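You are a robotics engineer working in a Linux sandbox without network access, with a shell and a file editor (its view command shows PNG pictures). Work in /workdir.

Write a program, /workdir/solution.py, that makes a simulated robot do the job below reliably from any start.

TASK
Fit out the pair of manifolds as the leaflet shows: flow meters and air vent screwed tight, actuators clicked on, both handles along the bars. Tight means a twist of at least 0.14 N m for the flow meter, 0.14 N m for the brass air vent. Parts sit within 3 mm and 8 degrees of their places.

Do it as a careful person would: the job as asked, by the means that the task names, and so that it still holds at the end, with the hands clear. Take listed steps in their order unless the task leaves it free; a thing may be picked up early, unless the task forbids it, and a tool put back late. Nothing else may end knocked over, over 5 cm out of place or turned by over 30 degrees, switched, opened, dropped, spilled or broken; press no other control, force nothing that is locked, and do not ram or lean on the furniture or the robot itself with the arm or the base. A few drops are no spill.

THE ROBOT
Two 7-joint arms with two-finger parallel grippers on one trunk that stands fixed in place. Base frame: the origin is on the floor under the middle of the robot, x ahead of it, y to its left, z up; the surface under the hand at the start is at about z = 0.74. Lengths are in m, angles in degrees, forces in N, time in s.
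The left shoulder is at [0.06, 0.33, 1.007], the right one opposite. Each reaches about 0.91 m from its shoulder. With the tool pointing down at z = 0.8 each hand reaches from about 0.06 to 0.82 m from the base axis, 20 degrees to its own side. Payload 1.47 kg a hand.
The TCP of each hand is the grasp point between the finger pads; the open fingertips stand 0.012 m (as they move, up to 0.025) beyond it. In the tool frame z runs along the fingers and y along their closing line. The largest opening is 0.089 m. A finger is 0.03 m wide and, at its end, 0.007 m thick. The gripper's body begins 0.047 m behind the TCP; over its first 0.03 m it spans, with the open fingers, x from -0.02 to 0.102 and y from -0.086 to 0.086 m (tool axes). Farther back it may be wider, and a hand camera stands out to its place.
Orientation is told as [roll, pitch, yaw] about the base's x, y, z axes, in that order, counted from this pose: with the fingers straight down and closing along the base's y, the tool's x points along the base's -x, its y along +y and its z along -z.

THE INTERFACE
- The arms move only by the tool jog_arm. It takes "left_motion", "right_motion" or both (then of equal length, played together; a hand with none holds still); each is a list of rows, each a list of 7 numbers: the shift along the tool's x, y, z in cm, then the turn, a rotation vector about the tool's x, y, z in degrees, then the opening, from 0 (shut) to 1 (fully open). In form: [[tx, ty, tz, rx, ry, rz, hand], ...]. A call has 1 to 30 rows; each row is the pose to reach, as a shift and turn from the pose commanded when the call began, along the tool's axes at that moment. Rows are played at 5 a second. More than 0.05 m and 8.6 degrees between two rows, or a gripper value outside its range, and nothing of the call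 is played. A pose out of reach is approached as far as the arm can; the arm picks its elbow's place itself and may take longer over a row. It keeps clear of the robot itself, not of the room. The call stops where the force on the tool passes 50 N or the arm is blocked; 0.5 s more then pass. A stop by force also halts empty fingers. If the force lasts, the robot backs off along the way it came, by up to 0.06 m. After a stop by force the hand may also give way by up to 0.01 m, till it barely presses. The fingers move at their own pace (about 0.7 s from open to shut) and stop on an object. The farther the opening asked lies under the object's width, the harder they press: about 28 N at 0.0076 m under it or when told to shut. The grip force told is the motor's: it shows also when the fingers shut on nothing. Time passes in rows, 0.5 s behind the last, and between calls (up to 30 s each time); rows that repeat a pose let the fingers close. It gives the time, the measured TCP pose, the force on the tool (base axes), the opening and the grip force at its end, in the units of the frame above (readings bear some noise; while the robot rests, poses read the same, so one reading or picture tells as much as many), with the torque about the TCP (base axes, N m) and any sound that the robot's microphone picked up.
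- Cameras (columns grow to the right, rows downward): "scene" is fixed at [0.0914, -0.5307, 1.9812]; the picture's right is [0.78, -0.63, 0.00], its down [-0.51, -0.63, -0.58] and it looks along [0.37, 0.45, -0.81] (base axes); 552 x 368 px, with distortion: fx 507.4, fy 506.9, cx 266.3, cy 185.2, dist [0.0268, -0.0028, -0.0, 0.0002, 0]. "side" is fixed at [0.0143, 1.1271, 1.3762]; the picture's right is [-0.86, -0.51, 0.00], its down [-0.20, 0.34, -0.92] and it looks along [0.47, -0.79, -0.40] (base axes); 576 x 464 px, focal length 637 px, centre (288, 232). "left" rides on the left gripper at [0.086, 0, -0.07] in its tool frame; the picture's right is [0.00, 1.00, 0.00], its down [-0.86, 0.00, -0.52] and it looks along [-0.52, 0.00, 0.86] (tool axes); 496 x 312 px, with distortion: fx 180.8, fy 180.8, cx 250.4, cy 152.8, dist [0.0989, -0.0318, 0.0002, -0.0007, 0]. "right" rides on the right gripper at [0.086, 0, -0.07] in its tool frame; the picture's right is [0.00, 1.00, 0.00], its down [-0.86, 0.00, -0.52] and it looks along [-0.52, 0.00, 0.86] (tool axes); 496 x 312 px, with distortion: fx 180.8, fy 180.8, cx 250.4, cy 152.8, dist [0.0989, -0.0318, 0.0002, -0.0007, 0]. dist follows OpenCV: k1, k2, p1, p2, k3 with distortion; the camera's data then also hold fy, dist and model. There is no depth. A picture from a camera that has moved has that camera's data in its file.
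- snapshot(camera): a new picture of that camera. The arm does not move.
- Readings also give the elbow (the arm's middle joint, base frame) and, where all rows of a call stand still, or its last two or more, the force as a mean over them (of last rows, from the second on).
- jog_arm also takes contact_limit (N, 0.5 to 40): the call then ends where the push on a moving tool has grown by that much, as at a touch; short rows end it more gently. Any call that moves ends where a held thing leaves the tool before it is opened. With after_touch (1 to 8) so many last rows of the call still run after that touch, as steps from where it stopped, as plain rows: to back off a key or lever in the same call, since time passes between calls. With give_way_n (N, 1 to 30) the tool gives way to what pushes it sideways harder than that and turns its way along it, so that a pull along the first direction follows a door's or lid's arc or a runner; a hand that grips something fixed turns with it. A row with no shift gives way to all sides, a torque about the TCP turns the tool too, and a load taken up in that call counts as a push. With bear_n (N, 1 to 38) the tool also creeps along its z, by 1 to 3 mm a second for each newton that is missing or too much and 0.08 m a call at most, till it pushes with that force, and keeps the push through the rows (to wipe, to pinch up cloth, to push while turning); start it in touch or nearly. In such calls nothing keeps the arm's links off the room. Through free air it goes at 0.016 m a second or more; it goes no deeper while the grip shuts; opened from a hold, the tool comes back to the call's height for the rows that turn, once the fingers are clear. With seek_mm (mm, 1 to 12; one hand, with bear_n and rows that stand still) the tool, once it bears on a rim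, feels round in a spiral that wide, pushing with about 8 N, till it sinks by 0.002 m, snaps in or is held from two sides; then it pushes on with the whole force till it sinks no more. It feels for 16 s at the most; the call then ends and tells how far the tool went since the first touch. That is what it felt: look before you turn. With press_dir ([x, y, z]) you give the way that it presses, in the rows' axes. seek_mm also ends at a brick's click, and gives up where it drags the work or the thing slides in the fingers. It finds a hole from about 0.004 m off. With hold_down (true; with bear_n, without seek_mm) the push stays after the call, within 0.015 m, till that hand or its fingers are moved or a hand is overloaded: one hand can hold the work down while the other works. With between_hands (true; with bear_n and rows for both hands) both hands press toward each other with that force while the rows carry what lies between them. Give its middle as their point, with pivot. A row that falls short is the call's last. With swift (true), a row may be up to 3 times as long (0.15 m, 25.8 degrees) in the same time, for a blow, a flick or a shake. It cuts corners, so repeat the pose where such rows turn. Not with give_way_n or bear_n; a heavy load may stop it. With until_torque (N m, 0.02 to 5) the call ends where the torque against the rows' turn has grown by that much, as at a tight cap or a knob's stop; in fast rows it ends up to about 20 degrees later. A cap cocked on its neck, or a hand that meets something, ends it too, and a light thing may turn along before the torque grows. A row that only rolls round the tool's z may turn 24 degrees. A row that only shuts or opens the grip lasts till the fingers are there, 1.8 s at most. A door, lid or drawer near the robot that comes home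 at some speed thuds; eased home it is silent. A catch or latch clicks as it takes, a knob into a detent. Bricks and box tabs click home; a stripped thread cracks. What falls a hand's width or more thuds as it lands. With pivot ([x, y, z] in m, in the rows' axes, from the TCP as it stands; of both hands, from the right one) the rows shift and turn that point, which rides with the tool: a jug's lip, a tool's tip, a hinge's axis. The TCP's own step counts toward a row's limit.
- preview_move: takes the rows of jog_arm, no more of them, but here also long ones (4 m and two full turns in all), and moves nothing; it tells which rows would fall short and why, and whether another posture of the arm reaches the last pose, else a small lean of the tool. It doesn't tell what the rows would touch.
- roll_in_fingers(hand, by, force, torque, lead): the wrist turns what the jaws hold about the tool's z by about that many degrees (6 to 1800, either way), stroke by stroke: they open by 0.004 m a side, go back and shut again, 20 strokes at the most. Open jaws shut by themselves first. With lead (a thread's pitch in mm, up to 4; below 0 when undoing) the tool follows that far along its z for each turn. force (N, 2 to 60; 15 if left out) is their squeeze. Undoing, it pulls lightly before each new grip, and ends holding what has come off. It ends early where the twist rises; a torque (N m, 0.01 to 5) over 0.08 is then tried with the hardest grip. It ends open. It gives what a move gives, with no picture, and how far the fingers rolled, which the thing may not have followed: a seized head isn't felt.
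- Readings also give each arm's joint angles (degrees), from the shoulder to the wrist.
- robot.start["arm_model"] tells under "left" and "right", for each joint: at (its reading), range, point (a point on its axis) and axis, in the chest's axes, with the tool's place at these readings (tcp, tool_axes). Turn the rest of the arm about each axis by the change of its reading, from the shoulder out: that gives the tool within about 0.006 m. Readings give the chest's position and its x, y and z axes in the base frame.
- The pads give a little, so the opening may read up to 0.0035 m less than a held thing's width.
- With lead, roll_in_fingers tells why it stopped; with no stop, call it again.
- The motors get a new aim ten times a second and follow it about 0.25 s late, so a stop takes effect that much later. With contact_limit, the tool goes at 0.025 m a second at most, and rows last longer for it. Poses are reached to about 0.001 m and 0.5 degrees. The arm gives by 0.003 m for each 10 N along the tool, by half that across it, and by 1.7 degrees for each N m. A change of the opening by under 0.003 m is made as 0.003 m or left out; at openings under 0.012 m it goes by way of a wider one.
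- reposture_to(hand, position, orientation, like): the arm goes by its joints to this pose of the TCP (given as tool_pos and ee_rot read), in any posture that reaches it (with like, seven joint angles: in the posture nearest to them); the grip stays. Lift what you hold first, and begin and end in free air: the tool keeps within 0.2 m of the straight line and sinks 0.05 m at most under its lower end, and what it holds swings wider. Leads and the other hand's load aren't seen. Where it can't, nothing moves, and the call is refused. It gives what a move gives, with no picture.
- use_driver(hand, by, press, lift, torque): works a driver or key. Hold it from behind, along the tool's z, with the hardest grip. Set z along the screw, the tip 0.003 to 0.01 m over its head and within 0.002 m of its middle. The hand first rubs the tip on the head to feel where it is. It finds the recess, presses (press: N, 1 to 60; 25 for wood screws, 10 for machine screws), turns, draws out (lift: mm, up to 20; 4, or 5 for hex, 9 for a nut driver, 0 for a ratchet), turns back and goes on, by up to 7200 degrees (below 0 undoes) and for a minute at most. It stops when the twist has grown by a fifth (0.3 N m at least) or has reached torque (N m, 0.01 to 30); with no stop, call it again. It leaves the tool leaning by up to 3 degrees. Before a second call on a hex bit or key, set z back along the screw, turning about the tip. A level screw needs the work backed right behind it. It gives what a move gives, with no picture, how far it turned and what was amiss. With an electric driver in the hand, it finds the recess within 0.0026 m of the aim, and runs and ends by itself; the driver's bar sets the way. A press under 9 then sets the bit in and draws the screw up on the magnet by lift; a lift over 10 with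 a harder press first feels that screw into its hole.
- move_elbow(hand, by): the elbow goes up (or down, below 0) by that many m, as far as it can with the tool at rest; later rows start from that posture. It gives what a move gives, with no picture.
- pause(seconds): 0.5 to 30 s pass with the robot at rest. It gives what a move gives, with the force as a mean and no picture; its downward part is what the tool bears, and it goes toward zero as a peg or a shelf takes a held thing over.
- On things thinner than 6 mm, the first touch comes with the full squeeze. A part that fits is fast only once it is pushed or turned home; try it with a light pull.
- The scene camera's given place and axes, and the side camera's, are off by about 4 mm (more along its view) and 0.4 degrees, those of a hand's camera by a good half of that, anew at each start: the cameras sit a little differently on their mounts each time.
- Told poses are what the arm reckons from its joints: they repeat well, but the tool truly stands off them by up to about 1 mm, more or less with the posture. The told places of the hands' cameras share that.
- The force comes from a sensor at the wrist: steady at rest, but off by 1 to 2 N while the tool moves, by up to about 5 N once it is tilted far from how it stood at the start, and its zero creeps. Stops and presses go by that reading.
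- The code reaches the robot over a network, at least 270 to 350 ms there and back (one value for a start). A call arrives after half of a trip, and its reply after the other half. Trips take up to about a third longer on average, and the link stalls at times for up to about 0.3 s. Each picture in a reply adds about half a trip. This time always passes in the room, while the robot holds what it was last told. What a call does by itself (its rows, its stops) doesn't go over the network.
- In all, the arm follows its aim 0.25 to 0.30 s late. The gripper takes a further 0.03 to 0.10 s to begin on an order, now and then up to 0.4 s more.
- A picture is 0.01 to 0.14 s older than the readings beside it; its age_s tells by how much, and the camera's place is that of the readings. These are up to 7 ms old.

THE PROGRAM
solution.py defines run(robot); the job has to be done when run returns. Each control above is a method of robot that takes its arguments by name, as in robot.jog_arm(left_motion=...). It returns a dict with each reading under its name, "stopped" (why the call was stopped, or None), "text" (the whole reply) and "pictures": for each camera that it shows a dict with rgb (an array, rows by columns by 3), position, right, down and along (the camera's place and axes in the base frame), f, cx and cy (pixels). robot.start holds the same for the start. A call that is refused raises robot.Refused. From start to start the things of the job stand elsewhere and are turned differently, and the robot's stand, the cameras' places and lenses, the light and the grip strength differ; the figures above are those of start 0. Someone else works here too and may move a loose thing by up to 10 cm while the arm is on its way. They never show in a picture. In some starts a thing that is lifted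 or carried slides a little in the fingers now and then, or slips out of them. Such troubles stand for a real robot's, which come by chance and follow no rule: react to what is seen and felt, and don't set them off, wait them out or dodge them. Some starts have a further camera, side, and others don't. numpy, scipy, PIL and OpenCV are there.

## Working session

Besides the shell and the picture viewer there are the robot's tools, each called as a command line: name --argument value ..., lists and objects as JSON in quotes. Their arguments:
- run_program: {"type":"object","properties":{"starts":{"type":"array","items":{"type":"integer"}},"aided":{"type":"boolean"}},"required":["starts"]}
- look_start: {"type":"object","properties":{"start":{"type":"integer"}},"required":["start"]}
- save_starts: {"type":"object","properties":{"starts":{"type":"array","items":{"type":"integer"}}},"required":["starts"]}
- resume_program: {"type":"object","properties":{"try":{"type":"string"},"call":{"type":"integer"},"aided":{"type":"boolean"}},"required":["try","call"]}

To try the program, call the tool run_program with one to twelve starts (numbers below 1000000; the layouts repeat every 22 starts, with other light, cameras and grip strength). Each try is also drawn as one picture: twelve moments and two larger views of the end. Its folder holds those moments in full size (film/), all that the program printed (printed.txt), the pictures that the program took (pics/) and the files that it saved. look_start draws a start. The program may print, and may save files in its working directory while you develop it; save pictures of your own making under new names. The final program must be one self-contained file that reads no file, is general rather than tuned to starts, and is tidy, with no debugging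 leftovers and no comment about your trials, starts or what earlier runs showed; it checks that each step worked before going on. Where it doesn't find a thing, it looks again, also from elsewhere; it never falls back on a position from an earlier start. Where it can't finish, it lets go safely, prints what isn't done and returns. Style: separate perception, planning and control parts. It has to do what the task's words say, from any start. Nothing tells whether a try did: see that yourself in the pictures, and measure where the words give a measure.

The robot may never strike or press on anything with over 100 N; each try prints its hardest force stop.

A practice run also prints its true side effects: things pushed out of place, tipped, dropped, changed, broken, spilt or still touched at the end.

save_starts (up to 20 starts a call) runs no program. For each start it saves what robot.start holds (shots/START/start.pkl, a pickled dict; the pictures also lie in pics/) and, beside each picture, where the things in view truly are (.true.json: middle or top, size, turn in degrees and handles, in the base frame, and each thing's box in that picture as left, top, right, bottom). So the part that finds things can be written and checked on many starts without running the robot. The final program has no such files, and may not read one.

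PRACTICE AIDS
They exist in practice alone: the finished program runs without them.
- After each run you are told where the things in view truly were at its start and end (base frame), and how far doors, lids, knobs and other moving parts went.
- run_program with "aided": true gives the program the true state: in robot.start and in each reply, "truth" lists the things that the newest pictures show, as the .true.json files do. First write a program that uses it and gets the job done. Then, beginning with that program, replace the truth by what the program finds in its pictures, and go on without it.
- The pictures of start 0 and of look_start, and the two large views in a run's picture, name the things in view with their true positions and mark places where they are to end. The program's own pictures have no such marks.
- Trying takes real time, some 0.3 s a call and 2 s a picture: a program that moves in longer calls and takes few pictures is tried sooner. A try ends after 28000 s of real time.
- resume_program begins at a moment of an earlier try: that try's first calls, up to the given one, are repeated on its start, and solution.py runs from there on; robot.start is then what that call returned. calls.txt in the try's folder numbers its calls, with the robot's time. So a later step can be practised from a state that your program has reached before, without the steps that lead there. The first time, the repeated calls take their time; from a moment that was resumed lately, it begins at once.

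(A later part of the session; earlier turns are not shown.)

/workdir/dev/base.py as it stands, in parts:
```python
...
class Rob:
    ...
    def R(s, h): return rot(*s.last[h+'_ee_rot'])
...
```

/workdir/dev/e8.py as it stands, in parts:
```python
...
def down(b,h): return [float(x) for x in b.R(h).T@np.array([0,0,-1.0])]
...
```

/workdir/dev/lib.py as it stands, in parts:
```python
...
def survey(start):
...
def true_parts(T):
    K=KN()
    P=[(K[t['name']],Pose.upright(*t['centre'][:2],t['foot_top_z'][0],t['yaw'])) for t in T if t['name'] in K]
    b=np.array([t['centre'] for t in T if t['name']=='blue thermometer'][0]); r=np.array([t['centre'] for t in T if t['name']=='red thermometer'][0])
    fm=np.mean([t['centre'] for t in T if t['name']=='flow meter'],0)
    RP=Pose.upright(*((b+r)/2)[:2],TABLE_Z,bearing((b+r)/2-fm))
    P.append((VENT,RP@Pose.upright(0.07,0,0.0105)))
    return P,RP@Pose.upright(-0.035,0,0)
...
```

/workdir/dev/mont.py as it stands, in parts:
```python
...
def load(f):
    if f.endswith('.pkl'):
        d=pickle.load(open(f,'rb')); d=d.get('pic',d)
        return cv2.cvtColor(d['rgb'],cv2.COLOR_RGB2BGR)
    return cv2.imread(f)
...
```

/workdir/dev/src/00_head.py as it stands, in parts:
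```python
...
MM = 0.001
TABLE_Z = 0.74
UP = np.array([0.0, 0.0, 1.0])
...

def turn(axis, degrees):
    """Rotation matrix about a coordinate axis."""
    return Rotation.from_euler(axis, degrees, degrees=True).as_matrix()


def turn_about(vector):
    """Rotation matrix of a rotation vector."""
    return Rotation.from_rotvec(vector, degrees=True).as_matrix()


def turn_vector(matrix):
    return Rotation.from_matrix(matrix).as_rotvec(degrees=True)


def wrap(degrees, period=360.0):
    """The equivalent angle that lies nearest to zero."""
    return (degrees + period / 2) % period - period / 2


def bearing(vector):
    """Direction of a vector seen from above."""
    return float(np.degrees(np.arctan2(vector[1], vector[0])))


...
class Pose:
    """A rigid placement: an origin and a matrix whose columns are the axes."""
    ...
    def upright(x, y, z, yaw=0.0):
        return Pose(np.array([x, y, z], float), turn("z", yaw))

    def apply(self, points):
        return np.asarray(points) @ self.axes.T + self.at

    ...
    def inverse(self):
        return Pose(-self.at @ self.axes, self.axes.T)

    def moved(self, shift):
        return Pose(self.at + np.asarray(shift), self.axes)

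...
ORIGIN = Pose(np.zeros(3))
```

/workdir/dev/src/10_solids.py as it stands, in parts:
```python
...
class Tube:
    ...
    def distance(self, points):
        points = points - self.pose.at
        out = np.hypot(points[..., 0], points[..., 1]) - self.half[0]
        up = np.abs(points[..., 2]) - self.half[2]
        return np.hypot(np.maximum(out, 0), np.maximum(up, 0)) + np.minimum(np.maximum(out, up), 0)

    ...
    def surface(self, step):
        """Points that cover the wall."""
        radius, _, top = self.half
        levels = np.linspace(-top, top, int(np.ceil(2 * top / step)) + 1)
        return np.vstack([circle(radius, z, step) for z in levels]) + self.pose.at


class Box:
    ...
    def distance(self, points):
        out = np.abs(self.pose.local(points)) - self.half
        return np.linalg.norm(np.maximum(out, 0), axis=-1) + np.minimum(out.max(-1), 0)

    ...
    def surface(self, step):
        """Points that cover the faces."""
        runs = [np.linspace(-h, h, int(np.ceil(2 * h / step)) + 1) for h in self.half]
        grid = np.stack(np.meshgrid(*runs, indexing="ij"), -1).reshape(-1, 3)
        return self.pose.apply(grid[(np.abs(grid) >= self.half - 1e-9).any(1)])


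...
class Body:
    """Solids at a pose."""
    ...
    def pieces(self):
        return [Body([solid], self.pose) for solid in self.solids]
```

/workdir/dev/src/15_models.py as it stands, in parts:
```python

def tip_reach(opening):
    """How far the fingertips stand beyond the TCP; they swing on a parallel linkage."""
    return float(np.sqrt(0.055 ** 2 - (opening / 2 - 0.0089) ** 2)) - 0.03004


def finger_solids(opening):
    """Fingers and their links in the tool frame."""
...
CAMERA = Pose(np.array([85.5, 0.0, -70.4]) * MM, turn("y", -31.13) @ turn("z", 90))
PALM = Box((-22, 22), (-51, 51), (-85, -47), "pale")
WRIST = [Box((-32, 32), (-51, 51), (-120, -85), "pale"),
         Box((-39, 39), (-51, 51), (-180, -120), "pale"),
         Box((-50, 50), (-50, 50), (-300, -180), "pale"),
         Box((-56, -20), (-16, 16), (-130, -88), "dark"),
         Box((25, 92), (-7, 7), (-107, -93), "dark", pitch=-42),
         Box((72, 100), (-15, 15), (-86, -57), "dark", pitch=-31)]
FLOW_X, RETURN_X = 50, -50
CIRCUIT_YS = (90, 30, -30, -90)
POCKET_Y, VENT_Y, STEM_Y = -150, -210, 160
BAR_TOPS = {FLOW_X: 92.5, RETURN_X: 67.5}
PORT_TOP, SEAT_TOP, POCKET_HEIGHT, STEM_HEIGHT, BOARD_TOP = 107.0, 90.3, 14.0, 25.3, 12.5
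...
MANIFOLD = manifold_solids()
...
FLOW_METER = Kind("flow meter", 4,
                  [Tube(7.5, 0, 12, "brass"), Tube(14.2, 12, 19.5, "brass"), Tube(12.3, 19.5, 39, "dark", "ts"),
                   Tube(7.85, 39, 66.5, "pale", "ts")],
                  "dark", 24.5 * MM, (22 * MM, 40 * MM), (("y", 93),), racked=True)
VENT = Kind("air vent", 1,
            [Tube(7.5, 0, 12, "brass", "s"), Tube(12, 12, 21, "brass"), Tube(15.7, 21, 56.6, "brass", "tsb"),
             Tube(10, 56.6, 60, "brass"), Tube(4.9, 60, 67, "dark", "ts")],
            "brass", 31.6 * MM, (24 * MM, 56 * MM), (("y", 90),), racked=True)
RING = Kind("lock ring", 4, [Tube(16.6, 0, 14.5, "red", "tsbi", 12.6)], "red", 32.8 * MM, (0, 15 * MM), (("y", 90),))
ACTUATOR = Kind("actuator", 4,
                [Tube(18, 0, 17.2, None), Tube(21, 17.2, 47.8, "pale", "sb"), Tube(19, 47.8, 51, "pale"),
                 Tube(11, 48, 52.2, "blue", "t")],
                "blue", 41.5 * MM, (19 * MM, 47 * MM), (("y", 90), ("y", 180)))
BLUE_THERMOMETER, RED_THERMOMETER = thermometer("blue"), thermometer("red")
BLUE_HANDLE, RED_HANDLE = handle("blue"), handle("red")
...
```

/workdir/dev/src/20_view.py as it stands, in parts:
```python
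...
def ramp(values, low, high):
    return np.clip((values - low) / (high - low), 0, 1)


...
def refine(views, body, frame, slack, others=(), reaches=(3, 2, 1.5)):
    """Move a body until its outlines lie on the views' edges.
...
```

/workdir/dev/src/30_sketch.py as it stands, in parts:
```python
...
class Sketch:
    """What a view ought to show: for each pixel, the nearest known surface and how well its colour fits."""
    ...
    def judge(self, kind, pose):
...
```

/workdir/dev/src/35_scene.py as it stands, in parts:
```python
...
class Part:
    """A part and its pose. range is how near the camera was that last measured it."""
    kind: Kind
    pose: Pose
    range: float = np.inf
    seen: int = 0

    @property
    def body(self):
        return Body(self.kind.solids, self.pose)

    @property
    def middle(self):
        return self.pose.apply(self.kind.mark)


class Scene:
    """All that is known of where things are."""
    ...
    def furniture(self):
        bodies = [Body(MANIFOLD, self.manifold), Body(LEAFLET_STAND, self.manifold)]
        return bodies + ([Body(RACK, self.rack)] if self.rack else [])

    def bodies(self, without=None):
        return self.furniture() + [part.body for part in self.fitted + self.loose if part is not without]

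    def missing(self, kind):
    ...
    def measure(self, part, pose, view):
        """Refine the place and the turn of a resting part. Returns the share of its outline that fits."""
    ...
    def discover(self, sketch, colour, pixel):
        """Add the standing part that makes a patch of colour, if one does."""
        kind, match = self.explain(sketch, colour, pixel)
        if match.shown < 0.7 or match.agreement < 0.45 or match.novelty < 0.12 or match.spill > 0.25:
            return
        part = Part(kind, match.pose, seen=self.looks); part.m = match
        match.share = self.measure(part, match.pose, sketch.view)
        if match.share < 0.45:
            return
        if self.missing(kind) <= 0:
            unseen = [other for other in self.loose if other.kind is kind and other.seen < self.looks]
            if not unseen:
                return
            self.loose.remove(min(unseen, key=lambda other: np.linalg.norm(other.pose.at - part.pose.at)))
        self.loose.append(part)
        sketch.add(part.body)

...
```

View /workdir/start0/pics/000_scene.png

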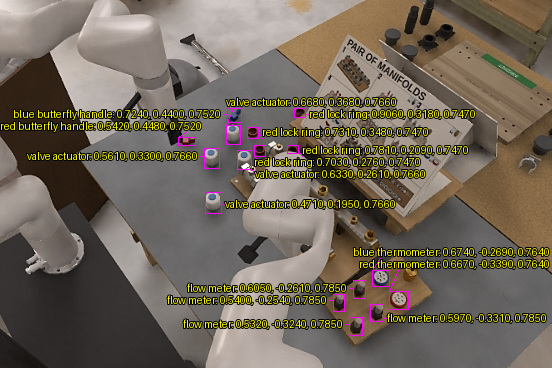

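View /workdir/start0/pics/000_side.png

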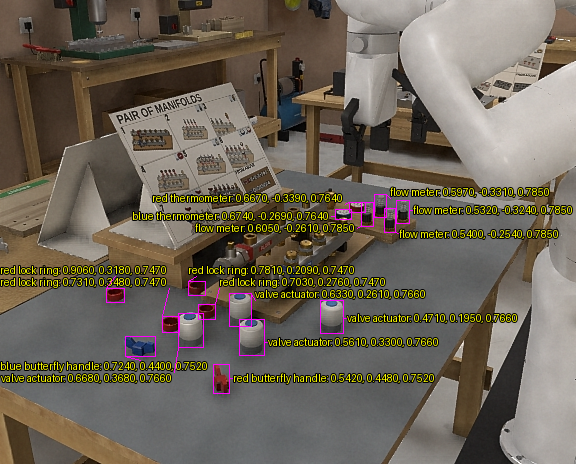

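```bash
cd /workdir; for f in e5 e7 e8 e9; do echo "--- $f"; cat dev/$f.py; done; cat /tmp/t7.py; cat /tmp/t1.py
```

```text
--- e5
def stroke(b,h,deg,back,w,dz,pre=0,**kw):
    R=b.R(h); ax=R.T@np.array([0,0,-1.0]); rows=[]
    def row(a,z,g): rows.append([float(x) for x in (*(ax*z*100),*(ax*a),g)])
    g=w/0.0887
    row(0,0,g)
    n=int(np.ceil(back/8.5))
    for k in range(1,n+1): row(-back*k/n,0,g)
    row(-back,0,g); row(-back,0,0)
    n=int(np.ceil(deg/8.5))
    for k in range(1,n+1): row(-back+deg*k/n,dz*k/n,0)
    b.grip[h]=0
    return b.call('jog_arm',**{h+'_motion':rows},**kw)
def run(robot):
    b = Rob(robot); h='right'; lean=28
    port=M0+[0.05,0.09,0.105]
    p=np.r_[port[:2],0.8365+0.050]; R=leanR(-15,lean)
    b.go(h,p+[0,0,0.04],R,g=0.034/0.0887); b.go(h,p,R,step=0.01); settle(b,h,p,R,1); log(b,h,'at')
    for k in range(12):
        o=stroke(b,h,90,90,0.032,0.00045,until_torque=0.15); log(b,h,'stroke')
        if o['stopped']:
            print(o['text'])
            b.call('pause',seconds=0.5); log(b,h,'pause'); break
    truth(b,'flow meter',port,h)
    grip(b,h,0.032); log(b,h,'open'); truth(b,'flow meter',port,h)
    p=np.r_[port[:2],0.833+0.050]; settle(b,h,p,leanR(60,lean),2); log(b,h,'back'); grip(b,h,0); log(b,h,'grip')
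    for k in range(22):
        spin(b,h,1.0 if k<8 else 3.0); log(b,h,'inch')
        if k%4==3: truth(b,'flow meter',port,h)
    grip(b,h,0.04); shift(b,h,[0,0,0.08],n=4); log(b,h,'up'); b.shot(h,'end')
--- e7
def put(b,h,name,d,z0,target,az,lean,above,n,w,lift=0.06):
    R=leanR(az,lean); p=np.r_[target[:2],target[2]-z0]+R@d
    b.go(h,[*p[:2],1.0],R); b.go(h,p+[0,0,above+0.01],R); settle(b,h,p+[0,0,above],R,2); slog(b,h,'over'); print('final z would be',p[2]); b.shot(h,name+'_over'); truth(b,name,target,h)
    shift(b,h,[0,0,-above-0.005],n=15,contact_limit=3); slog(b,h,'touch'); truth(b,name,target,h)
    probe(b,h,n); truth(b,name,target,h); b.shot(h,name+'_in')
    b.go(h,R=R) 
    for k in range(8): shift(b,h,[0,0,0.002]); slog(b,h,'pull')
    truth(b,name,target,h)
    grip(b,h,w+0.01); shift(b,h,[0,0,lift],n=3); b.shot(h,name+'_end');truth(b,name,target,h); b.go(h,[*p[:2],1.0],R)
def run(robot):
    b = Rob(robot)
    b.go('right',[0.6,-0.1,1.0],leanR(20,20)); home(b,'right')
    h='left'
    d=pick(b,h,[0.731,0.348],0.742,0.033,-60,15)
    put(b,h,'red lock ring',d,0.74,np.r_[M0[:2]+[0.05,0.09],0.8347+0.019],-20,15,0.055,30,0.033)
    d=pick(b,h,[0.561,0.33],0.762,0.041,0,0)
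    put(b,h,'valve actuator',d,0.74,np.r_[M0[:2]+[-0.05,0.09],0.817],-20,0,0.02,25,0.041)
    d=pick(b,h,[0.542,0.448],0.743,0.02,-39,10)
    put(b,h,'red butterfly handle',d,0.74,np.r_[M0[:2]+[0.05,0.16],0.846],-90,10,0.018,25,0.02)
    home(b,h); h='right'
    d=pick(b,h,[0.665,-0.339],0.767,0.042,-6,0)
    put(b,h,'red thermometer',d,0.75,np.r_[M0[:2]+[0.05,-0.15],0.831],0,0,0.02,25,0.042)
--- e8
def still(b,h,n,**kw):
    return b.call('jog_arm',**{h+'_motion':[[0,0,0,0,0,0,b.grip[h]]]*n},**kw)
def down(b,h): return [float(x) for x in b.R(h).T@np.array([0,0,-1.0])]
def run(robot):
    b = Rob(robot); h='right'
    # thermometer: press on top, then pull
    T=np.r_[M0[:2]+[0.05,-0.15],0.862]; R=leanR(0,0)
    b.go(h,T+[0,0,0.05],R,g=0.3); settle(b,h,T+[0,0,0.03],R,1); shift(b,h,[0,0,-0.01],n=5,contact_limit=3); slog(b,h,'touch')
    still(b,h,30,bear_n=38,press_dir=down(b,h)); slog(b,h,'bear'); b.call('pause',seconds=0.5); slog(b,h,'pause'); probe(b,h,12,46,0.003); truth(b,'red thermometer',T,h)
    shift(b,h,[0,0,0.05],n=5); slog(b,h,'up'); grip(b,h,0.056); settle(b,h,T+[0,0,0.012],R,2); grip(b,h,0); slog(b,h,'grip')
    for k in range(5): shift(b,h,[0,0,0.001]); slog(b,h,'pull')
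    truth(b,'red thermometer',T,h)
    shift(b,h,[0,0,-0.008],n=4,contact_limit=3); grip(b,h,0.056); shift(b,h,[0,0,0.1],n=4)
    # vent
    bl=np.array([0.673,-0.269]); rd=np.array([0.665,-0.339]); u=(rd-bl)/0.07; v=np.array([-u[1],u[0]])
    d=pick(b,h,(bl+rd)/2+v*0.07,0.78,0.032,0,0); b.shot(h,'vent')
    P=np.r_[M0[:2]+[0.05,-0.21],0.846]; p=P-[0,0,0.7505]+R@d
    b.go(h,[*p[:2],0.98],R); settle(b,h,p+[0,0,0.004],R,2); slog(b,h,'over'); shift(b,h,[0,0,-0.012],n=6,contact_limit=3); slog(b,h,'touch')
    probe(b,h,3)
    for k in range(4): shift(b,h,[0,0,0.002]); slog(b,h,'pull')
    shift(b,h,[0,0,-0.012],n=6,contact_limit=3); slog(b,h,'touch')
    spin(b,h,45,dz=0.001); slog(b,h,'spin')
    for k in range(4): shift(b,h,[0,0,0.002]); slog(b,h,'pull')
    shift(b,h,[0,0,-0.008]); slog(b,h,'back')
    for k in range(3):
        o=b.call('roll_in_fingers',hand=h,by=1500,force=20,torque=0.22,lead=1.8); slog(b,h,'roll'); print(o['text'].split('\n')[-1],b.last['time'])
        if 'tw' in o['text'] or o['stopped']: break
    b.grip[h]=0.5
    grip(b,h,0); slog(b,h,'grip')
    for k in range(8): spin(b,h,2); slog(b,h,'inch')
    grip(b,h,0.045); shift(b,h,[0,0,0.08],n=4); b.shot(h,'vent_end'); home(b,h)
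    # actuator
    h='left'
    d=pick(b,h,[0.471,0.195],0.762,0.041,-20,0); R=leanR(-20,0)
    S=np.r_[M0[:2]+[-0.05,0.09],0.817]; p=S-[0,0,0.74]+R@d
    b.go(h,[*p[:2],0.97],R); settle(b,h,p+[0,0,0.022],R,2); slog(b,h,'over'); truth(b,'valve actuator',S,h)
    shift(b,h,[0,0,-0.025],n=12,contact_limit=3); slog(b,h,'touch'); truth(b,'valve actuator',S,h)
    probe(b,h,18,36,0.0015); truth(b,'valve actuator',S,h)
    b.go(h,b.pos(h)); 
    for k in range(16):
        shift(b,h,[0,0,0.002]); slog(b,h,'pull')
        if b.last[h+'_ft_force'][2]<-6: break
    truth(b,'valve actuator',S,h)
    grip(b,h,0.055); shift(b,h,[0,0,0.08],n=4); b.shot(h,'act_end')
    # ring: press with fingertips
    F=np.r_[M0[:2]+[0.05,0.09],0.870]; R=leanR(-10,0)
    b.go(h,[*F[:2],0.97],R,g=0.027/0.0887); settle(b,h,F+[0,0,0.03],R,2); shift(b,h,[0,0,-0.01],n=5,contact_limit=3); slog(b,h,'touch')
    probe(b,h,14,46,0.003); truth(b,'red lock ring',F,h)
    shift(b,h,[0,0,0.05],n=5); grip(b,h,0.045); settle(b,h,F+[0,0,0.013],R,2); grip(b,h,0); slog(b,h,'grip')
    for k in range(5): shift(b,h,[0,0,0.001]); slog(b,h,'pull')
    truth(b,'red lock ring',F,h)
    shift(b,h,[0,0,-0.008],n=4,contact_limit=3); grip(b,h,0.045); shift(b,h,[0,0,0.1],n=4)
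--- e9
def run(robot):
    b = Rob(robot)
    home(b,'left'); home(b,'right')
    data=[]
    for h,s in (('right',-1),('left',1)):
        P=[(0.56,0.10,1.04,-15,25),(0.62,0.08,0.97,-95,0),(0.62,0.05,0.95,-20,15),(0.62,0.08,0.97,70,0)]
        P+=[(0.66,0.32,0.96,0,30),(0.52,0.30,0.97,0,25)] if s<0 else [(0.70,0.28,0.99,0,30),(0.70,0.48,0.99,10,30),(0.50,0.48,0.99,15,25),(0.48,0.25,0.99,-5,25)]
        for (x,y,z,az,lean) in P:
            b.go(h,[x,s*y,z],leanR(az*s,lean)); 
            if b.last['stopped']: print(h,x,y,z,b.last['stopped'])
            o=b.call('snapshot',camera=h)
            data.append((h,o['pictures'][h],{k:v for k,v in o.items() if k!='pictures'}))
        home(b,h)
    o=b.call('snapshot',camera='scene')
    pickle.dump((data,o),open('survey.pkl','wb'))
exec(open('/workdir/dev/lib.py').read())
A={}
for s in range(int(sys.argv[1]),44,2):
    V,T,M=survey(s); P,RP=true_parts(T); t=time.time()
    S=Scene(M)
    for v in [V['right'][i] for i in (4,5,0)]+[V['left'][i] for i in (0,4,5,6,7)]: S.update(v)
    out=[];used=set();E=[]
    for k,p in P:
        c=[q for q in S.loose if q.kind is k]
        q=min(c,key=lambda q:np.linalg.norm(q.pose.at-p.at)) if c else None
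        if q is None or np.linalg.norm(q.pose.at-p.at)>0.01: out.append(f'MISS {k.name} {np.round(p.at,3)}'); continue
        used.add(id(q)); A.setdefault(k.name,[]).append([q.m.novelty,q.m.agreement,q.m.spill,q.m.share]); e=(q.pose.at-p.at)*1000
        if k is not VENT: E.append(np.hypot(*e[:2]))
        if np.hypot(*e[:2])>2.5 and k is not VENT: out.append(f'{k.name} {np.round(e,1)}')
        if k.period: out.append('%d'%wrap(q.pose.yaw-p.yaw-90*(k.period==360),k.period))
    out+=[f'GHOST {q.kind.name} {np.round(q.pose.at,3)} {np.round([q.m.novelty,q.m.agreement,q.m.spill,q.m.share],2)}' for q in S.loose if id(q) not in used]
    print(s,'%.1fs'%(time.time()-t),'rms %.1f'%np.sqrt(np.mean(np.square(E))),'rack',None if S.rack is None else (np.round(RP.local(S.rack.at)[:2]*1000,1),round(wrap(S.rack.yaw-RP.yaw,180),1)),*out)
for k in A: print(k,np.round(np.min(A[k],0),2),np.round(np.median(A[k],0),2),np.round(np.max(A[k],0),2))
exec(open('/workdir/dev/lib.py').read())
for s in range(int(sys.argv[1]),44,2):
    if os.path.exists(f'/tmp/cal{s}.pkl'): os.remove(f'/tmp/cal{s}.pkl')
    V,T,_=survey(s); t=time.time()
    P,sc=spot_manifold(V['right'][0]); P2,sc2=spot_manifold(V['left'][0]); t1=time.time()
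    Mr,qr=calibrate(V['right'][:4],P); Ml,ql=calibrate(V['left'][:4],P2)
    M,q=calibrate(V['right'][:4]+V['left'][:4],Mr)
    pickle.dump((M.at,M.axes,V['left'][0].calibration.mount,V['right'][0].calibration.mount),open(f'/tmp/cal{s}.pkl','wb'))
    print(s,'%.2f %.2f'%(sc,sc2),np.round((P.at-M.at)[:2]*1000),np.round((P2.at-M.at)[:2]*1000),'M',np.round(M.at[:2]*1000,1),'%.2f'%M.yaw,'r-l',np.round((Mr.at-Ml.at)[:2]*1000,1),'q %.2f %.2f'%(qr,ql),*[np.round(V[h][0].calibration.mount/MOUNT_UNITS,1) for h in V],'%.1f %.1f'%(t1-t,time.time()-t1))
```

```bash
cd /workdir; cat > /tmp/lay.py <<'E'
exec(open('/workdir/dev/lib.py').read())
for s in range(22,44):
    V,T,M=survey(s); P,R=true_parts(T)
    f=lambda K:' '.join('%d,%d'%tuple(p.at[:2]*1000) for k,p in P if k is K)
    print(s,'M %d,%d,%.1f'%(*M.at[:2]*1000,M.yaw),'rack %d,%d,%d'%(*R.at[:2]*1000,R.yaw),'V',f(VENT),'| R',f(RING),'| A',f(ACTUATOR),'| H',f(BLUE_HANDLE),f(RED_HANDLE))
E
OMP_NUM_THREADS=1 python /tmp/lay.py; python - <<'E'
import pickle
d=pickle.load(open('/workdir/shots/0/start.pkl','rb')) if __import__('os').path.exists('/workdir/shots/0/start.pkl') else None
print(d.keys()); import json; print(json.dumps(d['arm_model'])[:2500]); print(d['text'][:1500])
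E
```

```text
22 M 655,25,-0.2 rack 635,-300,-6 V 740,-311 | R 703,276 731,348 781,209 906,318 | A 471,195 561,330 633,261 668,368 | H 724,440 542,448
23 M 655,25,-0.0 rack 707,-332,23 V 804,-291 | R 691,262 697,408 892,277 834,286 | A 453,168 517,335 775,204 585,316 | H 660,343 584,405
24 M 654,25,-0.0 rack 644,-302,5 V 749,-291 | R 736,305 730,360 905,273 812,276 | A 548,307 477,294 662,262 670,363 | H 784,418 702,479
25 M 654,25,-0.0 rack 629,-287,1 V 733,-283 | R 702,297 727,386 807,293 882,276 | A 527,228 544,297 629,290 647,373 | H 675,474 538,385
26 M 655,24,0.0 rack 599,-324,-17 V 699,-354 | R 730,256 732,320 838,282 753,381 | A 523,324 556,400 591,281 662,346 | H 760,434 638,424
27 M 605,74,0.2 rack 643,-273,-6 V 747,-285 | R 724,214 678,458 710,326 735,427 | A 479,321 512,442 573,353 605,421 | H 808,445 563,521
28 M 655,25,-0.0 rack 590,-344,29 V 681,-292 | R 686,280 603,301 734,363 898,332 | A 538,298 460,280 777,172 594,376 | H 712,455 518,353
29 M 654,24,0.3 rack 720,-316,8 V 824,-300 | R 708,254 642,409 872,286 745,330 | A 505,183 526,259 773,232 523,323 | H 859,382 667,330
30 M 655,24,0.5 rack 606,-355,2 V 711,-350 | R 686,282 640,348 733,357 819,289 | A 510,196 506,340 782,212 578,292 | H 613,409 657,473
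31 M 655,25,-0.0 rack 654,-331,26 V 748,-284 | R 729,281 670,263 890,283 883,343 | A 499,315 564,349 773,185 572,255 | H 844,418 655,439
32 M 654,23,0.2 rack 713,-341,19 V 812,-306 | R 715,274 633,416 828,301 726,396 | A 556,291 570,399 627,282 636,348 | H 858,426 624,482
33 M 655,25,0.0 rack 596,-319,-29 V 687,-370 | R 736,252 741,338 878,285 807,368 | A 589,290 534,389 667,258 656,335 | H 747,470 657,422
34 M 606,-25,-0.1 rack 611,-398,-14 V 712,-424 | R 617,208 669,307 706,245 872,250 | A 500,252 496,337 732,176 600,299 | H 692,416 585,397
35 M 605,175,-0.3 rack 581,-195,0 V 686,-194 | R 728,346 646,486 786,445 721,441 | A 491,379 539,454 612,411 515,554 | H 724,612 599,592
36 M 654,125,0.1 rack 595,-232,-3 V 699,-238 | R 782,330 742,474 849,393 765,407 | A 513,350 562,512 593,408 667,421 | H 740,552 646,501
37 M 655,25,-0.0 rack 634,-345,-15 V 735,-374 | R 778,230 857,296 734,363 851,373 | A 473,185 520,255 671,296 581,379 | H 706,450 509,428
38 M 654,25,0.2 rack 800,-333,1 V 905,-331 | R 690,285 705,339 770,273 764,404 | A 449,281 504,398 775,204 621,286 | H 721,463 623,457
39 M 654,25,0.4 rack 661,-346,11 V 764,-324 | R 662,296 744,383 781,305 823,362 | A 522,250 504,326 772,200 601,299 | H 681,418 541,428
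40 M 604,-24,-0.2 rack 561,-398,-17 V 661,-429 | R 731,154 686,352 794,223 823,284 | A 473,145 533,237 605,243 614,310 | H 647,419 552,380
41 M 655,24,0.3 rack 570,-287,-14 V 672,-313 | R 727,296 738,366 681,362 880,295 | A 580,255 475,343 659,282 597,375 | H 863,430 543,459
42 M 655,24,0.2 rack 569,-299,-13 V 671,-324 | R 727,266 705,367 877,266 900,322 | A 518,239 490,349 665,290 593,361 | H 628,479 564,421
43 M 655,25,-0.1 rack 615,-352,-15 V 716,-381 | R 776,241 744,351 885,284 898,340 | A 514,310 592,298 665,295 617,370 | H 791,409 563,436
dict_keys(['stopped', 'text', 'time', 'left_tool_pos', 'left_ee_rot', 'left_ft_force', 'left_wrist_torque', 'left_opening', 'left_grasp_force', 'left_joint angles', 'left_elbow', 'right_tool_pos', 'right_ee_rot', 'right_ft_force', 'right_wrist_torque', 'right_opening', 'right_grasp_force', 'right_joint angles', 'right_elbow', 'chest position', 'chest axes', 'pictures', 'arm_model'])
{"left": {"at": [84.68, -41.27, -44.97, 115.44, -27.98, 95.67, -135.15], "range": [[-175.0, 175.0], [-116.0, 118.0], [-175.0, 175.0], [-3.0, 181.0], [-175.0, 175.0], [-95.0, 178.0], [-175.0, 175.0]], "point": [[0.06, 0.33, 0.0], [0.06, 0.33, 0.0], [0.0421, 0.5224, 0.2202], [0.0816, 0.4981, 0.2447], [0.3443, 0.2885, 0.3466], [0.3443, 0.2885, 0.3466], [0.3983, 0.235, 0.2496]], "axis": [[0.0, 0.0, -1.0], [0.9957, 0.0928, 0.0], [0.0612, -0.6568, -0.7516], [0.6551, 0.5946, -0.4662], [-0.7063, 0.701, -0.0986], [0.7044, 0.7098, 0.0007], [-0.0004, -0.0007, 1.0]], "slides": [false, false, false, false, false, false, false], "tcp": [0.3983, 0.2352, 0.0998], "tool_axes": [[-1.0, -0.0012, -0.0004], [-0.0012, 1.0, 0.0007], [0.0004, 0.0007, -1.0]]}, "right": {"at": [84.21, -22.23, -50.26, 116.77, -17.27, 78.29, -140.33], "range": [[-175.0, 175.0], [-116.0, 118.0], [-175.0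, 175.0], [-3.0, 181.0], [-175.0, 175.0], [-95.0, 178.0], [-175.0, 175.0]], "point": [[0.06, -0.33, 0.0], [0.06, -0.33, 0.0], [0.0488, -0.4403, 0.2712], [0.0921, -0.4134, 0.2839], [0.3763, -0.2072, 0.2875], [0.3763, -0.2072, 0.2875], [0.4349, -0.1585, 0.1907]], "axis": [[0.0, 0.0, 1.0], [-0.9949, 0.1008, 0.0], [-0.0381, -0.3764, 0.9257], [-0.5643, 0.7726, 0.2909], [0.7534, 0.626, -0.2011], [-0.6391, 0.7692, 0.0001], [0.0014, 0.0013, -1.0]], "slides": [false, false, false, false, false, false, false], "tcp": [0.4351, -0.1583, 0.0409], "tool_axes": [[-1.0, -0.0009, -0.0014], [-0.0009, 1.0, 0.0013], [0.0014, 0.0013, -1.0]]}}
time: 0.0
left_tool_pos: [0.3984, 0.2353, 1.1067]
left_ee_rot: [0.0, 0.0, 0.1]
left_ft_force: [0.0, 0.0, 0.0]
left_wrist_torque: [0.0, 0.0, 0.0]
left_opening: 0.0887
left_grasp_force: 0.2
left_joint angles: [84.7, -41.3, -45.0, 115.4, -28.0, 95.7, -135.2]
left_elbow: [0.0808, 0.4981, 1.252]
right_tool_pos: [0.4351, -0.1581, 1.0479]
right_ee_rot: [0.1, -0.1, 0.1]
right_ft_force: [0.0, 0.0, 0.0]
right_wrist_torque: [0.0, 0.0, 0.0]
right_opening: 0.0887
right_grasp_force: 0.1
right_joint angles: [84.2, -22.2, -50.3, 116.8, -17.3, 78.3, -140.3]
right_elbow: [0.0919, -0.413, 1.291]
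chest position: [0.0001, 0.0, 1.0069]
chest axes: [[1.0, 0.0004, 0.0], [-0.0004, 1.0, 0.0], [0.0, 0.0, 1.0]]
```

```bash
cd /workdir; python - <<'E'
import re
p='dev/src/00_head.py'; s=open(p).read()
old=s[s.index('def turn(axis'):s.index('def turn_vector')]
new='''def turn_about(vector):
    """Rotation matrix of a rotation vector."""
    return cv2.Rodrigues(np.radians(np.asarray(vector, float)))[0]


def turn(axis, degrees):
    """Rotation matrix about the coordinate axis x, y or z."""
    return turn_about([degrees * (axis == name) for name in "xyz"])


'''
s=s.replace(old,new)
s=s.replace('''    @property
    def yaw(self):''','''    def raised(self, height):
        return self.moved(UP * height)

    @property
    def yaw(self):''')
open(p,'w').write(s)
p='dev/src/35_scene.py'; s=open(p).read()
s=s.replace('''; part.m = match
        match.share = self.measure(part, match.pose, sketch.view)
        if match.share < 0.45:''','''
        if self.measure(part, match.pose, sketch.view) < 0.45:''')
s=s.replace('''    def bodies(self, without=None):
        return self.furniture() + [part.body for part in self.fitted + self.loose if part is not without]
''','''    def bodies(self, without=None):
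        return self.furniture() + [part.body for part in self.fitted + self.loose if part is not without]
''')
open(p,'w').write(s)
E
cat > dev/src/17_slots.py <<'E'


@dataclass(eq=False)
class Slot:
    """The place of one part on the manifold.

    place is the part's final pose in the manifold's frame. The heights count
    from there: at top its foot clears all that it has to pass over, at mouth
    it enters the close fit and at rest it stops, until it is fastened.
    """
    name: str
    kind: Kind
    place: Pose
    top: float
    mouth: float
    rest: float = 0.0
    fastening: str = None
    base: "Slot" = None
    part: "Part" = None
    done: bool = False


def leaflet():
    """The slots in the order of the leaflet's steps."""
    def slot(name, kind, x, y, final, top, mouth, rest, yaw=0, **more):
        heights = ((height - final) * MM for height in (top, mouth, rest))
        return Slot(name, kind, Pose.upright(x * MM, y * MM, final * MM, yaw), *heights, **more)

    def port(name, kind, y):
        return slot(name, kind, FLOW_X, y, 94.7, PORT_TOP, PORT_TOP, 101.0, fastening="thread")

    def sunk(kind, x, y, height, depth, yaw):
        mouth = BAR_TOPS[x] + height
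        return slot(kind.name, kind, x, y, mouth - depth, mouth, mouth, mouth - depth, yaw)

    circuits = list(enumerate(CIRCUIT_YS, 1))
    meters = {n: port(f"flow meter {n}", FLOW_METER, y) for n, y in circuits}
    return [*meters.values(),
            port("air vent", VENT, VENT_Y),
            *(slot(f"lock ring {n}", RING, FLOW_X, y, 115.0, 163.7, 134.7, 115.0, base=meters[n])
              for n, y in circuits[::-1]),
            *(slot(f"actuator {n}", ACTUATOR, RETURN_X, y, 83.0, 95.4, SEAT_TOP, 84.5, fastening="click")
              for n, y in circuits[::-1]),
            sunk(BLUE_THERMOMETER, RETURN_X, POCKET_Y, POCKET_HEIGHT, 12.5, 0),
            sunk(RED_THERMOMETER, FLOW_X, POCKET_Y, POCKET_HEIGHT, 12.5, 0),
            sunk(BLUE_HANDLE, RETURN_X, STEM_Y, STEM_HEIGHT, 9.8, 90),
            sunk(RED_HANDLE, FLOW_X, STEM_Y, STEM_HEIGHT, 9.8, 90)]
E
cat > dev/src/38_closeups.py <<'E'


def sight_standing(view, part, others):
    """The pose of a part that stands between the fingers, and the share of its outline that fits."""
    slack = (2, 2, 0.1, 0.3, 0.3, 4 if part.kind.period == 180 else 0.01)
    return refine([view], part.body, Pose(part.middle), slack, others, (4, 3, 2, 1.5))


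def sight_held(view, kind, held, others):
    """A part's pose in the tool frame, and the share of its outline that fits."""
    pose = view.tool @ held
    frame = Pose(pose.apply([0, 0, np.mean(kind.band)]), view.tool.axes)
    pose, share = refine([view], Body(kind.solids, pose), frame, (1, 0.1, 1, 0.01, 1, 0.01), others, (4, 3, 2, 1.5))
    return view.tool.inverse() @ pose, share


def sight_slot(view, scene, slot, others):
    """The manifold's pose as the outlines round one slot show it, and the share of them that fit."""
    near = [s for s in MANIFOLD if np.linalg.norm(s.pose.at[:2] - slot.place.at[:2]) < 75 * MM and s.edges]
    hiding = [Body([s for s in MANIFOLD if s not in near], scene.manifold), *others]
    frame = scene.manifold @ slot.place
    return refine([view], Body(near, scene.manifold), frame, (1, 1, 0.1, 0.01, 0.01, 0.1), hiding)


def sight_fitted(view, part, others):
    """How far a part stands above the pose at which it is expected; None if it is not there."""
    if Sketch(view, others).judge(part.kind, part.pose).agreement < 0.4:
        return None
    slack = (0.3, 0.3, 4, 0.01, 0.01, 0.01)
    pose, share = refine([view], part.body, Pose(part.middle), slack, others, (6, 4, 3, 2, 1.5))
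    return pose.at[2] - part.pose.at[2] if share > 0.3 else None
E
cat > dev/src/40_reach.py <<'E'


# ======================================================================
# Planning
# ======================================================================

ROW_SHIFT, ROW_TURN = 40 * MM, 8.3
STRETCH = (0.25, 0.628)


def attitude(heading, lean):
    """Tool axes with the camera on the side of the heading and the fingers leaning that way."""
    return turn("z", heading) @ turn("y", -lean) @ np.diag([1.0, -1.0, -1.0])


def swing_and_heading(axes):
    """Split tool axes into the rotation vector that tilts an upright tool and that tool's heading."""
    x, y, z = axes[:, 2]
    out = np.hypot(x, y)
    swing = np.array([y, -x, 0]) / max(out, 1e-9) * np.degrees(np.arctan2(out, -z))
    return swing, bearing(turn_about(-swing) @ axes[:, 0])


class Reach:
    """Where one arm can put its tool."""

    def __init__(self, shoulder):
        self.shoulder = shoulder

    def azimuth(self, point):
        return bearing(point - self.shoulder)

    def stretch(self, tool):
        """The distance from the shoulder to the wrist."""
        pointing = tool.axes[:, 2]
        flange = tool.at - 0.247 * pointing - self.shoulder
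        across = flange - (flange @ pointing) * pointing
        return np.linalg.norm(flange - 0.076 * across / np.linalg.norm(across))

    def strain(self, tool, slack=0.0):
        """A cost that grows toward the limits of the joints and is infinite beyond them."""
        swing, heading = swing_and_heading(tool.axes)
        twist = abs(wrap(heading - self.azimuth(tool.at))) / (150 - np.linalg.norm(swing) / 2)
        stretch = self.stretch(tool) - slack
        if twist > 1 + 20 * slack or not STRETCH[0] - 2 * slack < stretch < STRETCH[1]:
            return np.inf
        return twist ** 2 + ramp(stretch, 0.59, STRETCH[1]) ** 2

    def inward(self, tool, distance):
        """A pose drawn level toward the shoulder."""
        return tool.moved(-distance * turn("z", self.azimuth(tool.at))[:, 0])

    def within(self, tool):
        """A pose, drawn in as far as it takes to reach it."""
        return self.inward(tool, 1.2 * max(0.0, self.stretch(tool) - STRETCH[1] + 5 * MM))

    def glide(self, start, goal, step=ROW_SHIFT):
        """Poses in a straight line, a row apart, along which the wrist does not wind up."""
        ends = []
        for tool in (start, goal):
            swing, heading = swing_and_heading(tool.axes)
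            azimuth = self.azimuth(tool.at)
            ends.append(np.r_[tool.at, swing, azimuth + wrap(heading - azimuth)])
        change = ends[1] - ends[0]
        count = max(np.linalg.norm(change[:3]) / step, (np.linalg.norm(change[3:6]) + abs(change[6])) / ROW_TURN, 1)
        return [Pose(values[:3], turn_about(values[3:6]) @ attitude(values[6], 0))
                for values in np.linspace(*ends, int(np.ceil(count)) + 1)[1:]]


@dataclass(frozen=True)
class Cloud:
    """Points that cover a moving thing, each with the gap that it needs for what lies between them."""
    points: np.ndarray
    margins: np.ndarray

    def carrying(self, kind, held):
        return Cloud(np.vstack([self.points, held.apply(kind.points)]), np.r_[self.margins, np.zeros(len(kind.points))])


@lru_cache(maxsize=32)
def hand_cloud(opening):
    """The hand in the tool frame."""
    fingers = finger_solids(opening)
    groups = ((fingers[0:2] + fingers[6:8], 5 * MM, 0), (fingers[2:6] + fingers[8:], 7 * MM, 1 * MM),
              ([PALM, *WRIST], 12 * MM, 4 * MM))
    clouds = [(Body(solids, ORIGIN).surface(step), margin) for solids, step, margin in groups]
    return Cloud(np.vstack([points for points, _ in clouds]),
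                 np.concatenate([np.full(len(points), margin) for points, margin in clouds]))


class Room:
    """The distance to the nearest body, kept on a grid for quick tests of clearance."""
    STEP, FAR = 4 * MM, 24 * MM
    LOW, HIGH = np.array([0.28, -0.72, TABLE_Z]), np.array([1.08, 0.82, 1.18])

    def __init__(self, bodies, base=None):
        shape = ((self.HIGH - self.LOW) / self.STEP).astype(int)
        self.grid = base.grid.copy() if base else np.full(shape, self.FAR, np.float32)
        for piece in (piece for body in bodies for piece in body.pieces()):
            corners = piece.corners()
            low, high = (np.clip((limit - self.LOW) / self.STEP + 1, 0, shape).astype(int)
                         for limit in (corners.min(0) - self.FAR, corners.max(0) + self.FAR))
            window = tuple(slice(a, b) for a, b in zip(low, high))
            nodes = np.moveaxis(np.mgrid[window], 0, -1) * self.STEP + self.LOW
            self.grid[window] = np.minimum(self.grid[window], piece.distance(nodes))

    def clearance(self, cloud, tool, floor=TABLE_Z + 1.5 * MM):
        """The least gap between the bodies and a cloud at a pose; nil if it reaches below the floor."""
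        points = tool.apply(cloud.points)
        if (points[:, 2] - cloud.margins).min() < floor:
            return 0.0
        gaps = map_coordinates(self.grid, ((points - self.LOW) / self.STEP).T, order=1, mode="nearest")
        return (gaps - cloud.margins).min()
E
cat > dev/src/45_plan.py <<'E'


PLAY = 9 * MM
TIGHT, ROOMY, TRAVEL_GAP = 1.5 * MM, 8 * MM, 12 * MM
OVER_PARTS = TABLE_Z + 0.09
HOVER = 25 * MM
LEANS = (0, 10, 20, 30, 42, 55, 70)
TURN_STEP = 15
FIRST_TURN = 45


class Mishap(Exception):
    """A step cannot be done, or did not go as planned."""


@dataclass(frozen=True)
class Grip:
    """A way to take a part: the tool's lean and heading in the part's frame, and how far up its band."""
    kind: Kind
    lean: float
    spin: float
    rise: float

    @cached_property
    def tool(self):
        """The tool's pose in the part's frame."""
        lean, axes = np.radians(self.lean), attitude(self.spin, self.lean)
        inset = np.interp(self.lean, (0, 25), (15.5, 8)) * np.cos(lean) - 7 * np.sin(lean)
        corner = turn("z", self.spin) @ [-inset * MM, 0, self.kind.band[0] + self.rise]
        return Pose(corner - axes @ [-15.5 * MM, 0, tip_reach(self.kind.width)], axes)

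    @property
    def cost(self):
        return self.lean / 20 + self.rise / (8 * MM)


@lru_cache(maxsize=None)
def grips(kind):
    spins = range(0, 360, 180 if kind.period == 180 else TURN_STEP)
    return [Grip(kind, *values) for values in product(LEANS, spins, (2.5 * MM, 6 * MM))]


@dataclass(frozen=True)
class Fetch:
    """Which hand takes which part, and how."""
    hand: str
    part: Part
    grip: Grip

    @property
    def tool(self):
        return self.part.pose @ self.grip.tool

    @property
    def lift(self):
        """How far the hand rises to bring its fingertips over all loose parts."""
        lowest = self.tool.apply(hand_cloud(self.grip.kind.width).points)[:, 2].min()
        return max(OVER_PARTS, self.part.body.corners()[:, 2].max() + 15 * MM) - lowest + 3 * MM


def cheapest(options, *costs):
    """The option with the least sum of the costs, and that sum. Later costs are reckoned only where they matter."""
    best, least = None, np.inf
    for total, option in sorted(((costs[0](option), option) for option in options), key=lambda pair: pair[0]):
        for cost in costs[1:]:
            if total < least:
                total += cost(option)
        if total < least:
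            best, least = option, total
    return best, least


def crowding(room, opening, tool, height):
    """A cost that grows as a hand, rising from a pose, passes closer to things; infinite if it touches them."""
    gap = ROOMY
    for up in np.linspace(0, 1, 6) ** 2 * height:
        gap = min(gap, room.clearance(hand_cloud(opening), tool.raised(up)))
        if gap < TIGHT:
            return np.inf
    return 4 * ((ROOMY - gap) / (ROOMY - TIGHT)) ** 2


class Planner:
    """Chooses hands, grips and ways that the arms can reach and that keep clear of the scene."""

    def __init__(self, scene, reaches):
        self.scene, self.reaches = scene, reaches
        self.fixed = Room(scene.furniture()[:2])

    def room(self, without=None):
        return Room(self.scene.bodies(without)[2:], self.fixed)

    def strain(self, hand, tool, height):
        return max(self.reaches[hand].strain(tool.raised(up)) for up in (0, height))

    def column(self, hand, room, opening, tool, height):
        """The cost of bringing a hand straight down to a pose from a height above it."""
        strain = self.strain(hand, tool, height)
        return strain if np.isinf(strain) else strain + crowding(room, opening, tool, height)

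    def seating(self, hand, slot, held, room):
        """The best turn of a held part in its slot, and its cost."""
        kind, height = slot.kind, slot.top - slot.rest + HOVER
        rest = (self.scene.manifold @ slot.place).raised(slot.rest)

        @lru_cache(maxsize=None)
        def cost(angle):
            tool = rest @ Pose.upright(0, 0, 0, angle) @ held.inverse()
            return self.column(hand, room, kind.width + PLAY, tool, height)

        first_turn = range(0, FIRST_TURN + 1, TURN_STEP) if slot.fastening == "thread" else (0,)
        return cheapest(range(0, 360, int(kind.period) or TURN_STEP),
                        lambda angle: max(cost((angle - back) % 360) for back in first_turn))

    def fetch(self, slot, parts):
        """The best way to take one of some parts so that it can go straight into a slot."""
        slot_room = self.room(slot.base and slot.base.part)
        rooms = lru_cache(maxsize=None)(self.room)

        @lru_cache(maxsize=None)
        def seating_cost(hand, grip):
            return self.seating(hand, slot, grip.tool.inverse(), slot_room)[1]

        options = [Fetch(*values) for values in product(self.reaches, parts, grips(slot.kind))]
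        best, _ = cheapest(
            options,
            lambda f: f.grip.cost + self.strain(f.hand, f.tool, 0.08),
            lambda f: seating_cost(f.hand, f.grip if slot.kind.period else replace(f.grip, spin=0)),
            lambda f: crowding(rooms(f.part), slot.kind.width + PLAY, f.tool, f.lift))
        if best is None:
            raise Mishap(f"there is no way to take the {slot.kind.name}")
        return best

    def stance(self, slot, busy):
        """The hand, the tool's pose and the clockwise sweep with which to screw a part in."""
        room, rest = self.room(slot.part), (self.scene.manifold @ slot.place).raised(slot.rest)

        @lru_cache(maxsize=None)
        def cost(hand, grip):
            return self.column(hand, room, slot.kind.width + PLAY, rest @ grip.tool, 0.06)

        def sweep_cost(option):
            hand, grip, sweep = option
            return max(cost(hand, replace(grip, spin=(grip.spin - back) % 360)) for back in range(0, sweep + 1, TURN_STEP))

        options = product(self.reaches, grips(slot.kind), (45, 60, 75, 90, 105))
        best, _ = cheapest(options, lambda o: (o[0] != busy) + o[1].cost + 400 / o[2], sweep_cost)
        if best is None:
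            raise Mishap(f"there is no room to turn the {slot.name}")
        return best[0], rest @ best[1].tool, best[2]

    def pressing(self, part, busy):
        """The hand and the tool's pose with which the shut fingertips rest on a part's top."""
        room = self.room(part)
        top = np.array([*part.pose.at[:2], part.body.corners()[:, 2].max()])

        def tool(heading, lean):
            axes = attitude(heading, lean)
            return Pose(top - axes @ [-15.5 * MM * (lean > 0), 0, tip_reach(0)], axes)

        best, _ = cheapest(product(self.reaches, range(0, 360, TURN_STEP), LEANS[:4]),
                           lambda o: (o[0] != busy) + o[2] / 8 + self.strain(o[0], tool(*o[1:]), HOVER),
                           lambda o: crowding(room, 0.0, tool(*o[1:]), HOVER))
        if best is None:
            raise Mishap(f"there is no room to press on the {part.kind.name}")
        return best[0], tool(*best[1:])

    def viewpoint(self, hand, target, aside, lean, distance):
        """A free pose from which a hand's camera sees a target, with its heading turned aside from the arm's."""
        reach, room = self.reaches[hand], self.room()
        axes = attitude(reach.azimuth(target) + aside, lean)
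        tool = reach.within(Pose(target - axes @ CAMERA.apply([0, 0, distance]), axes))
        for back in np.arange(0, 0.3, 0.02):
            pose = reach.inward(tool, back).raised(back / 3)
            if reach.strain(pose) < np.inf and room.clearance(hand_cloud(OPEN), pose, OVER_PARTS) > TRAVEL_GAP + 4 * MM:
                return pose
        raise Mishap("there is no room to look from")

    def route(self, hand, start, goal, cloud):
        """Corners of a free way between two poses: straight up, across and straight down."""
        reach, room = self.reaches[hand], self.room()

        def free(a, b, gap, floor):
            return all(reach.strain(pose, 4 * MM) < np.inf and room.clearance(cloud, pose, floor) > gap
                       for pose in reach.glide(a, b, 15 * MM))

        for level, detour in product(np.arange(0.85, 1.12, 0.03), (0.0, 0.08, 0.16)):
            out, over = (reach.within(end.raised(level - end.at[2])) if end.at[2] < level - MM else end
                         for end in (start, goal))
            middle = reach.glide(out, over, 5 * MM)
            across = [out, *[reach.within(reach.inward(middle[len(middle) // 2], detour))] * bool(detour), over]
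            if (all(free(a, b, TRAVEL_GAP, OVER_PARTS) for a, b in zip([out, *across], across))
                    and all(free(end, above, 0.5 * MM, TABLE_Z) for end, above in ((start, out), (goal, over)))):
                return [corner for corner in across if corner is not start and corner is not goal] + [goal]
        raise Mishap("there is no free way")
E
python - <<'E'
p='/workdir/dev/src/15_models.py'; s=open(p).read()
s=s.replace('''def tip_reach(opening):''','''OPEN = 0.0887


def tip_reach(opening):''')
open(p,'w').write(s)
E
cat > /tmp/p1.py <<'E'
exec(open('/workdir/dev/lib.py').read())
RE={'left':Reach(np.array([0.06,0.33,1.007])),'right':Reach(np.array([0.06,-0.33,1.007]))}
PARK={h:Pose(np.array([0.42,0.42*s,1.03]),attitude(0,0)) for h,s in (('left',1),('right',-1))}
for s in eval(sys.argv[1]):
    V,T,M=survey(s); P,R=true_parts(T); t=time.time()
    S=Scene(M); S.rack=R; S.loose=[Part(k,p if k.period!=360 else p@Pose.upright(0,0,0,90)) for k,p in P]
    PL=Planner(S,RE); out=[]; at=dict(PARK); nr=0
    def go(h,goal,cloud):
        global nr
        try: r=PL.route(h,at[h],goal,cloud); nr=max(nr,len(r))
        except Mishap as e: out.append('ROUTE!')
        at[h]=goal
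    for sl in leaflet():
        if sl.base: sl.base.part=[p for p in S.fitted if p.kind is FLOW_METER and np.linalg.norm(p.pose.at-(M@sl.base.place).at)<0.02][0]
        try:
            f=PL.fetch(sl,[p for p in S.loose if p.kind is sl.kind])
        except Mishap as e: out.append(f'FAIL {sl.name}'); continue
        w=sl.kind.width
        c1=crowding(PL.room(f.part),w+PLAY,f.tool,f.lift)
        go(f.hand,f.tool.raised(f.lift),hand_cloud(w+PLAY))
        held=f.grip.tool.inverse(); S.loose.remove(f.part)
        a,c=PL.seating(f.hand,sl,held,PL.room(sl.base and sl.base.part))
        tool=M@sl.place@Pose.upright(0,0,0,a)@f.grip.tool
        go(f.hand,tool.raised(sl.top+HOVER),hand_cloud(w).carrying(sl.kind,held))
        at[f.hand]=tool.raised(0.05)
        f.part.pose=M@sl.place; sl.part=f.part; S.fitted.append(f.part)
        o=f'{sl.name[0]}{sl.name[-1]}:{f.hand[0]}{f.grip.lean}'+('+' if f.grip.rise>0.003 else '')+(f'(c{c1:.1f})' if c1>1.5 else '')+(f'(s{c:.1f})' if c>2 else '')
        if sl.fastening=='thread':
            h,tl,sw=PL.stance(sl,f.hand); o+=f'/{h[0]}{180-tl.tilt:.0f}x{sw}'
            go(h,tl.raised(0.06),hand_cloud(w+PLAY))
        if sl.fastening=='click':
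            h,tl=PL.pressing(f.part,f.hand); o+=f'/{h[0]}{180-tl.tilt:.0f}'
            go(h,tl.raised(HOVER),hand_cloud(0.0))
        out.append(o)
    print(s,'%.0fs'%(time.time()-t),nr,*out,flush=True)
E
export OMP_NUM_THREADS=1; python /tmp/p1.py "[22,40]" & python /tmp/p1.py "[35,38]"; wait
```

```text
35 6s 4 f1:l0/l0x105 f2:l10/l0x105 f3:l10/l0x105 f4:r20/l0x105 at:r0/r10x105 l4:l0 l3:l0 l2:l30 FAIL lock ring 1 a4:l0/l0 a3:l0/l0 a2:l0/l0 a1:l0/l0 br:r0 rr:r10 be:l10 re:l0+
22 6s 4 f1:l20/l10x105 f2:r30/l20x105 f3:r20/r30x105 f4:r10/r20x105 at:r10/r0x105 l4:l30 l3:l20 l2:l55 FAIL lock ring 1 a4:r0/r0 a3:l0/l0 a2:l0/l0 a1:l0/l0 br:r0 rr:r10 be:l0+ re:l0+
38 6s 3 f1:r30/l10x105 f2:r30/l20x105 f3:r20/r30x105 f4:r10/r20x105 at:r42/r0x105 l4:l30 l3:l20 l2:l10 l1:l10+ a4:l0/l0 a3:l0/l0 a2:l0/l0 FAIL actuator 1 br:r55 rr:r30+ be:l0+ re:l0+
40 6s 4 f1:r20/l0x105 f2:r10/r10x105 f3:r0/r0x105 f4:r0/r0x105 at:r0/r0x105 l4:l20 l3:l20 l2:l70+(c2.7) FAIL lock ring 1 a4:r0/r0 a3:l0/l0 a2:l0/l0 a1:l0/l0 br:r0 rr:r0 be:l0+ re:l0+
```

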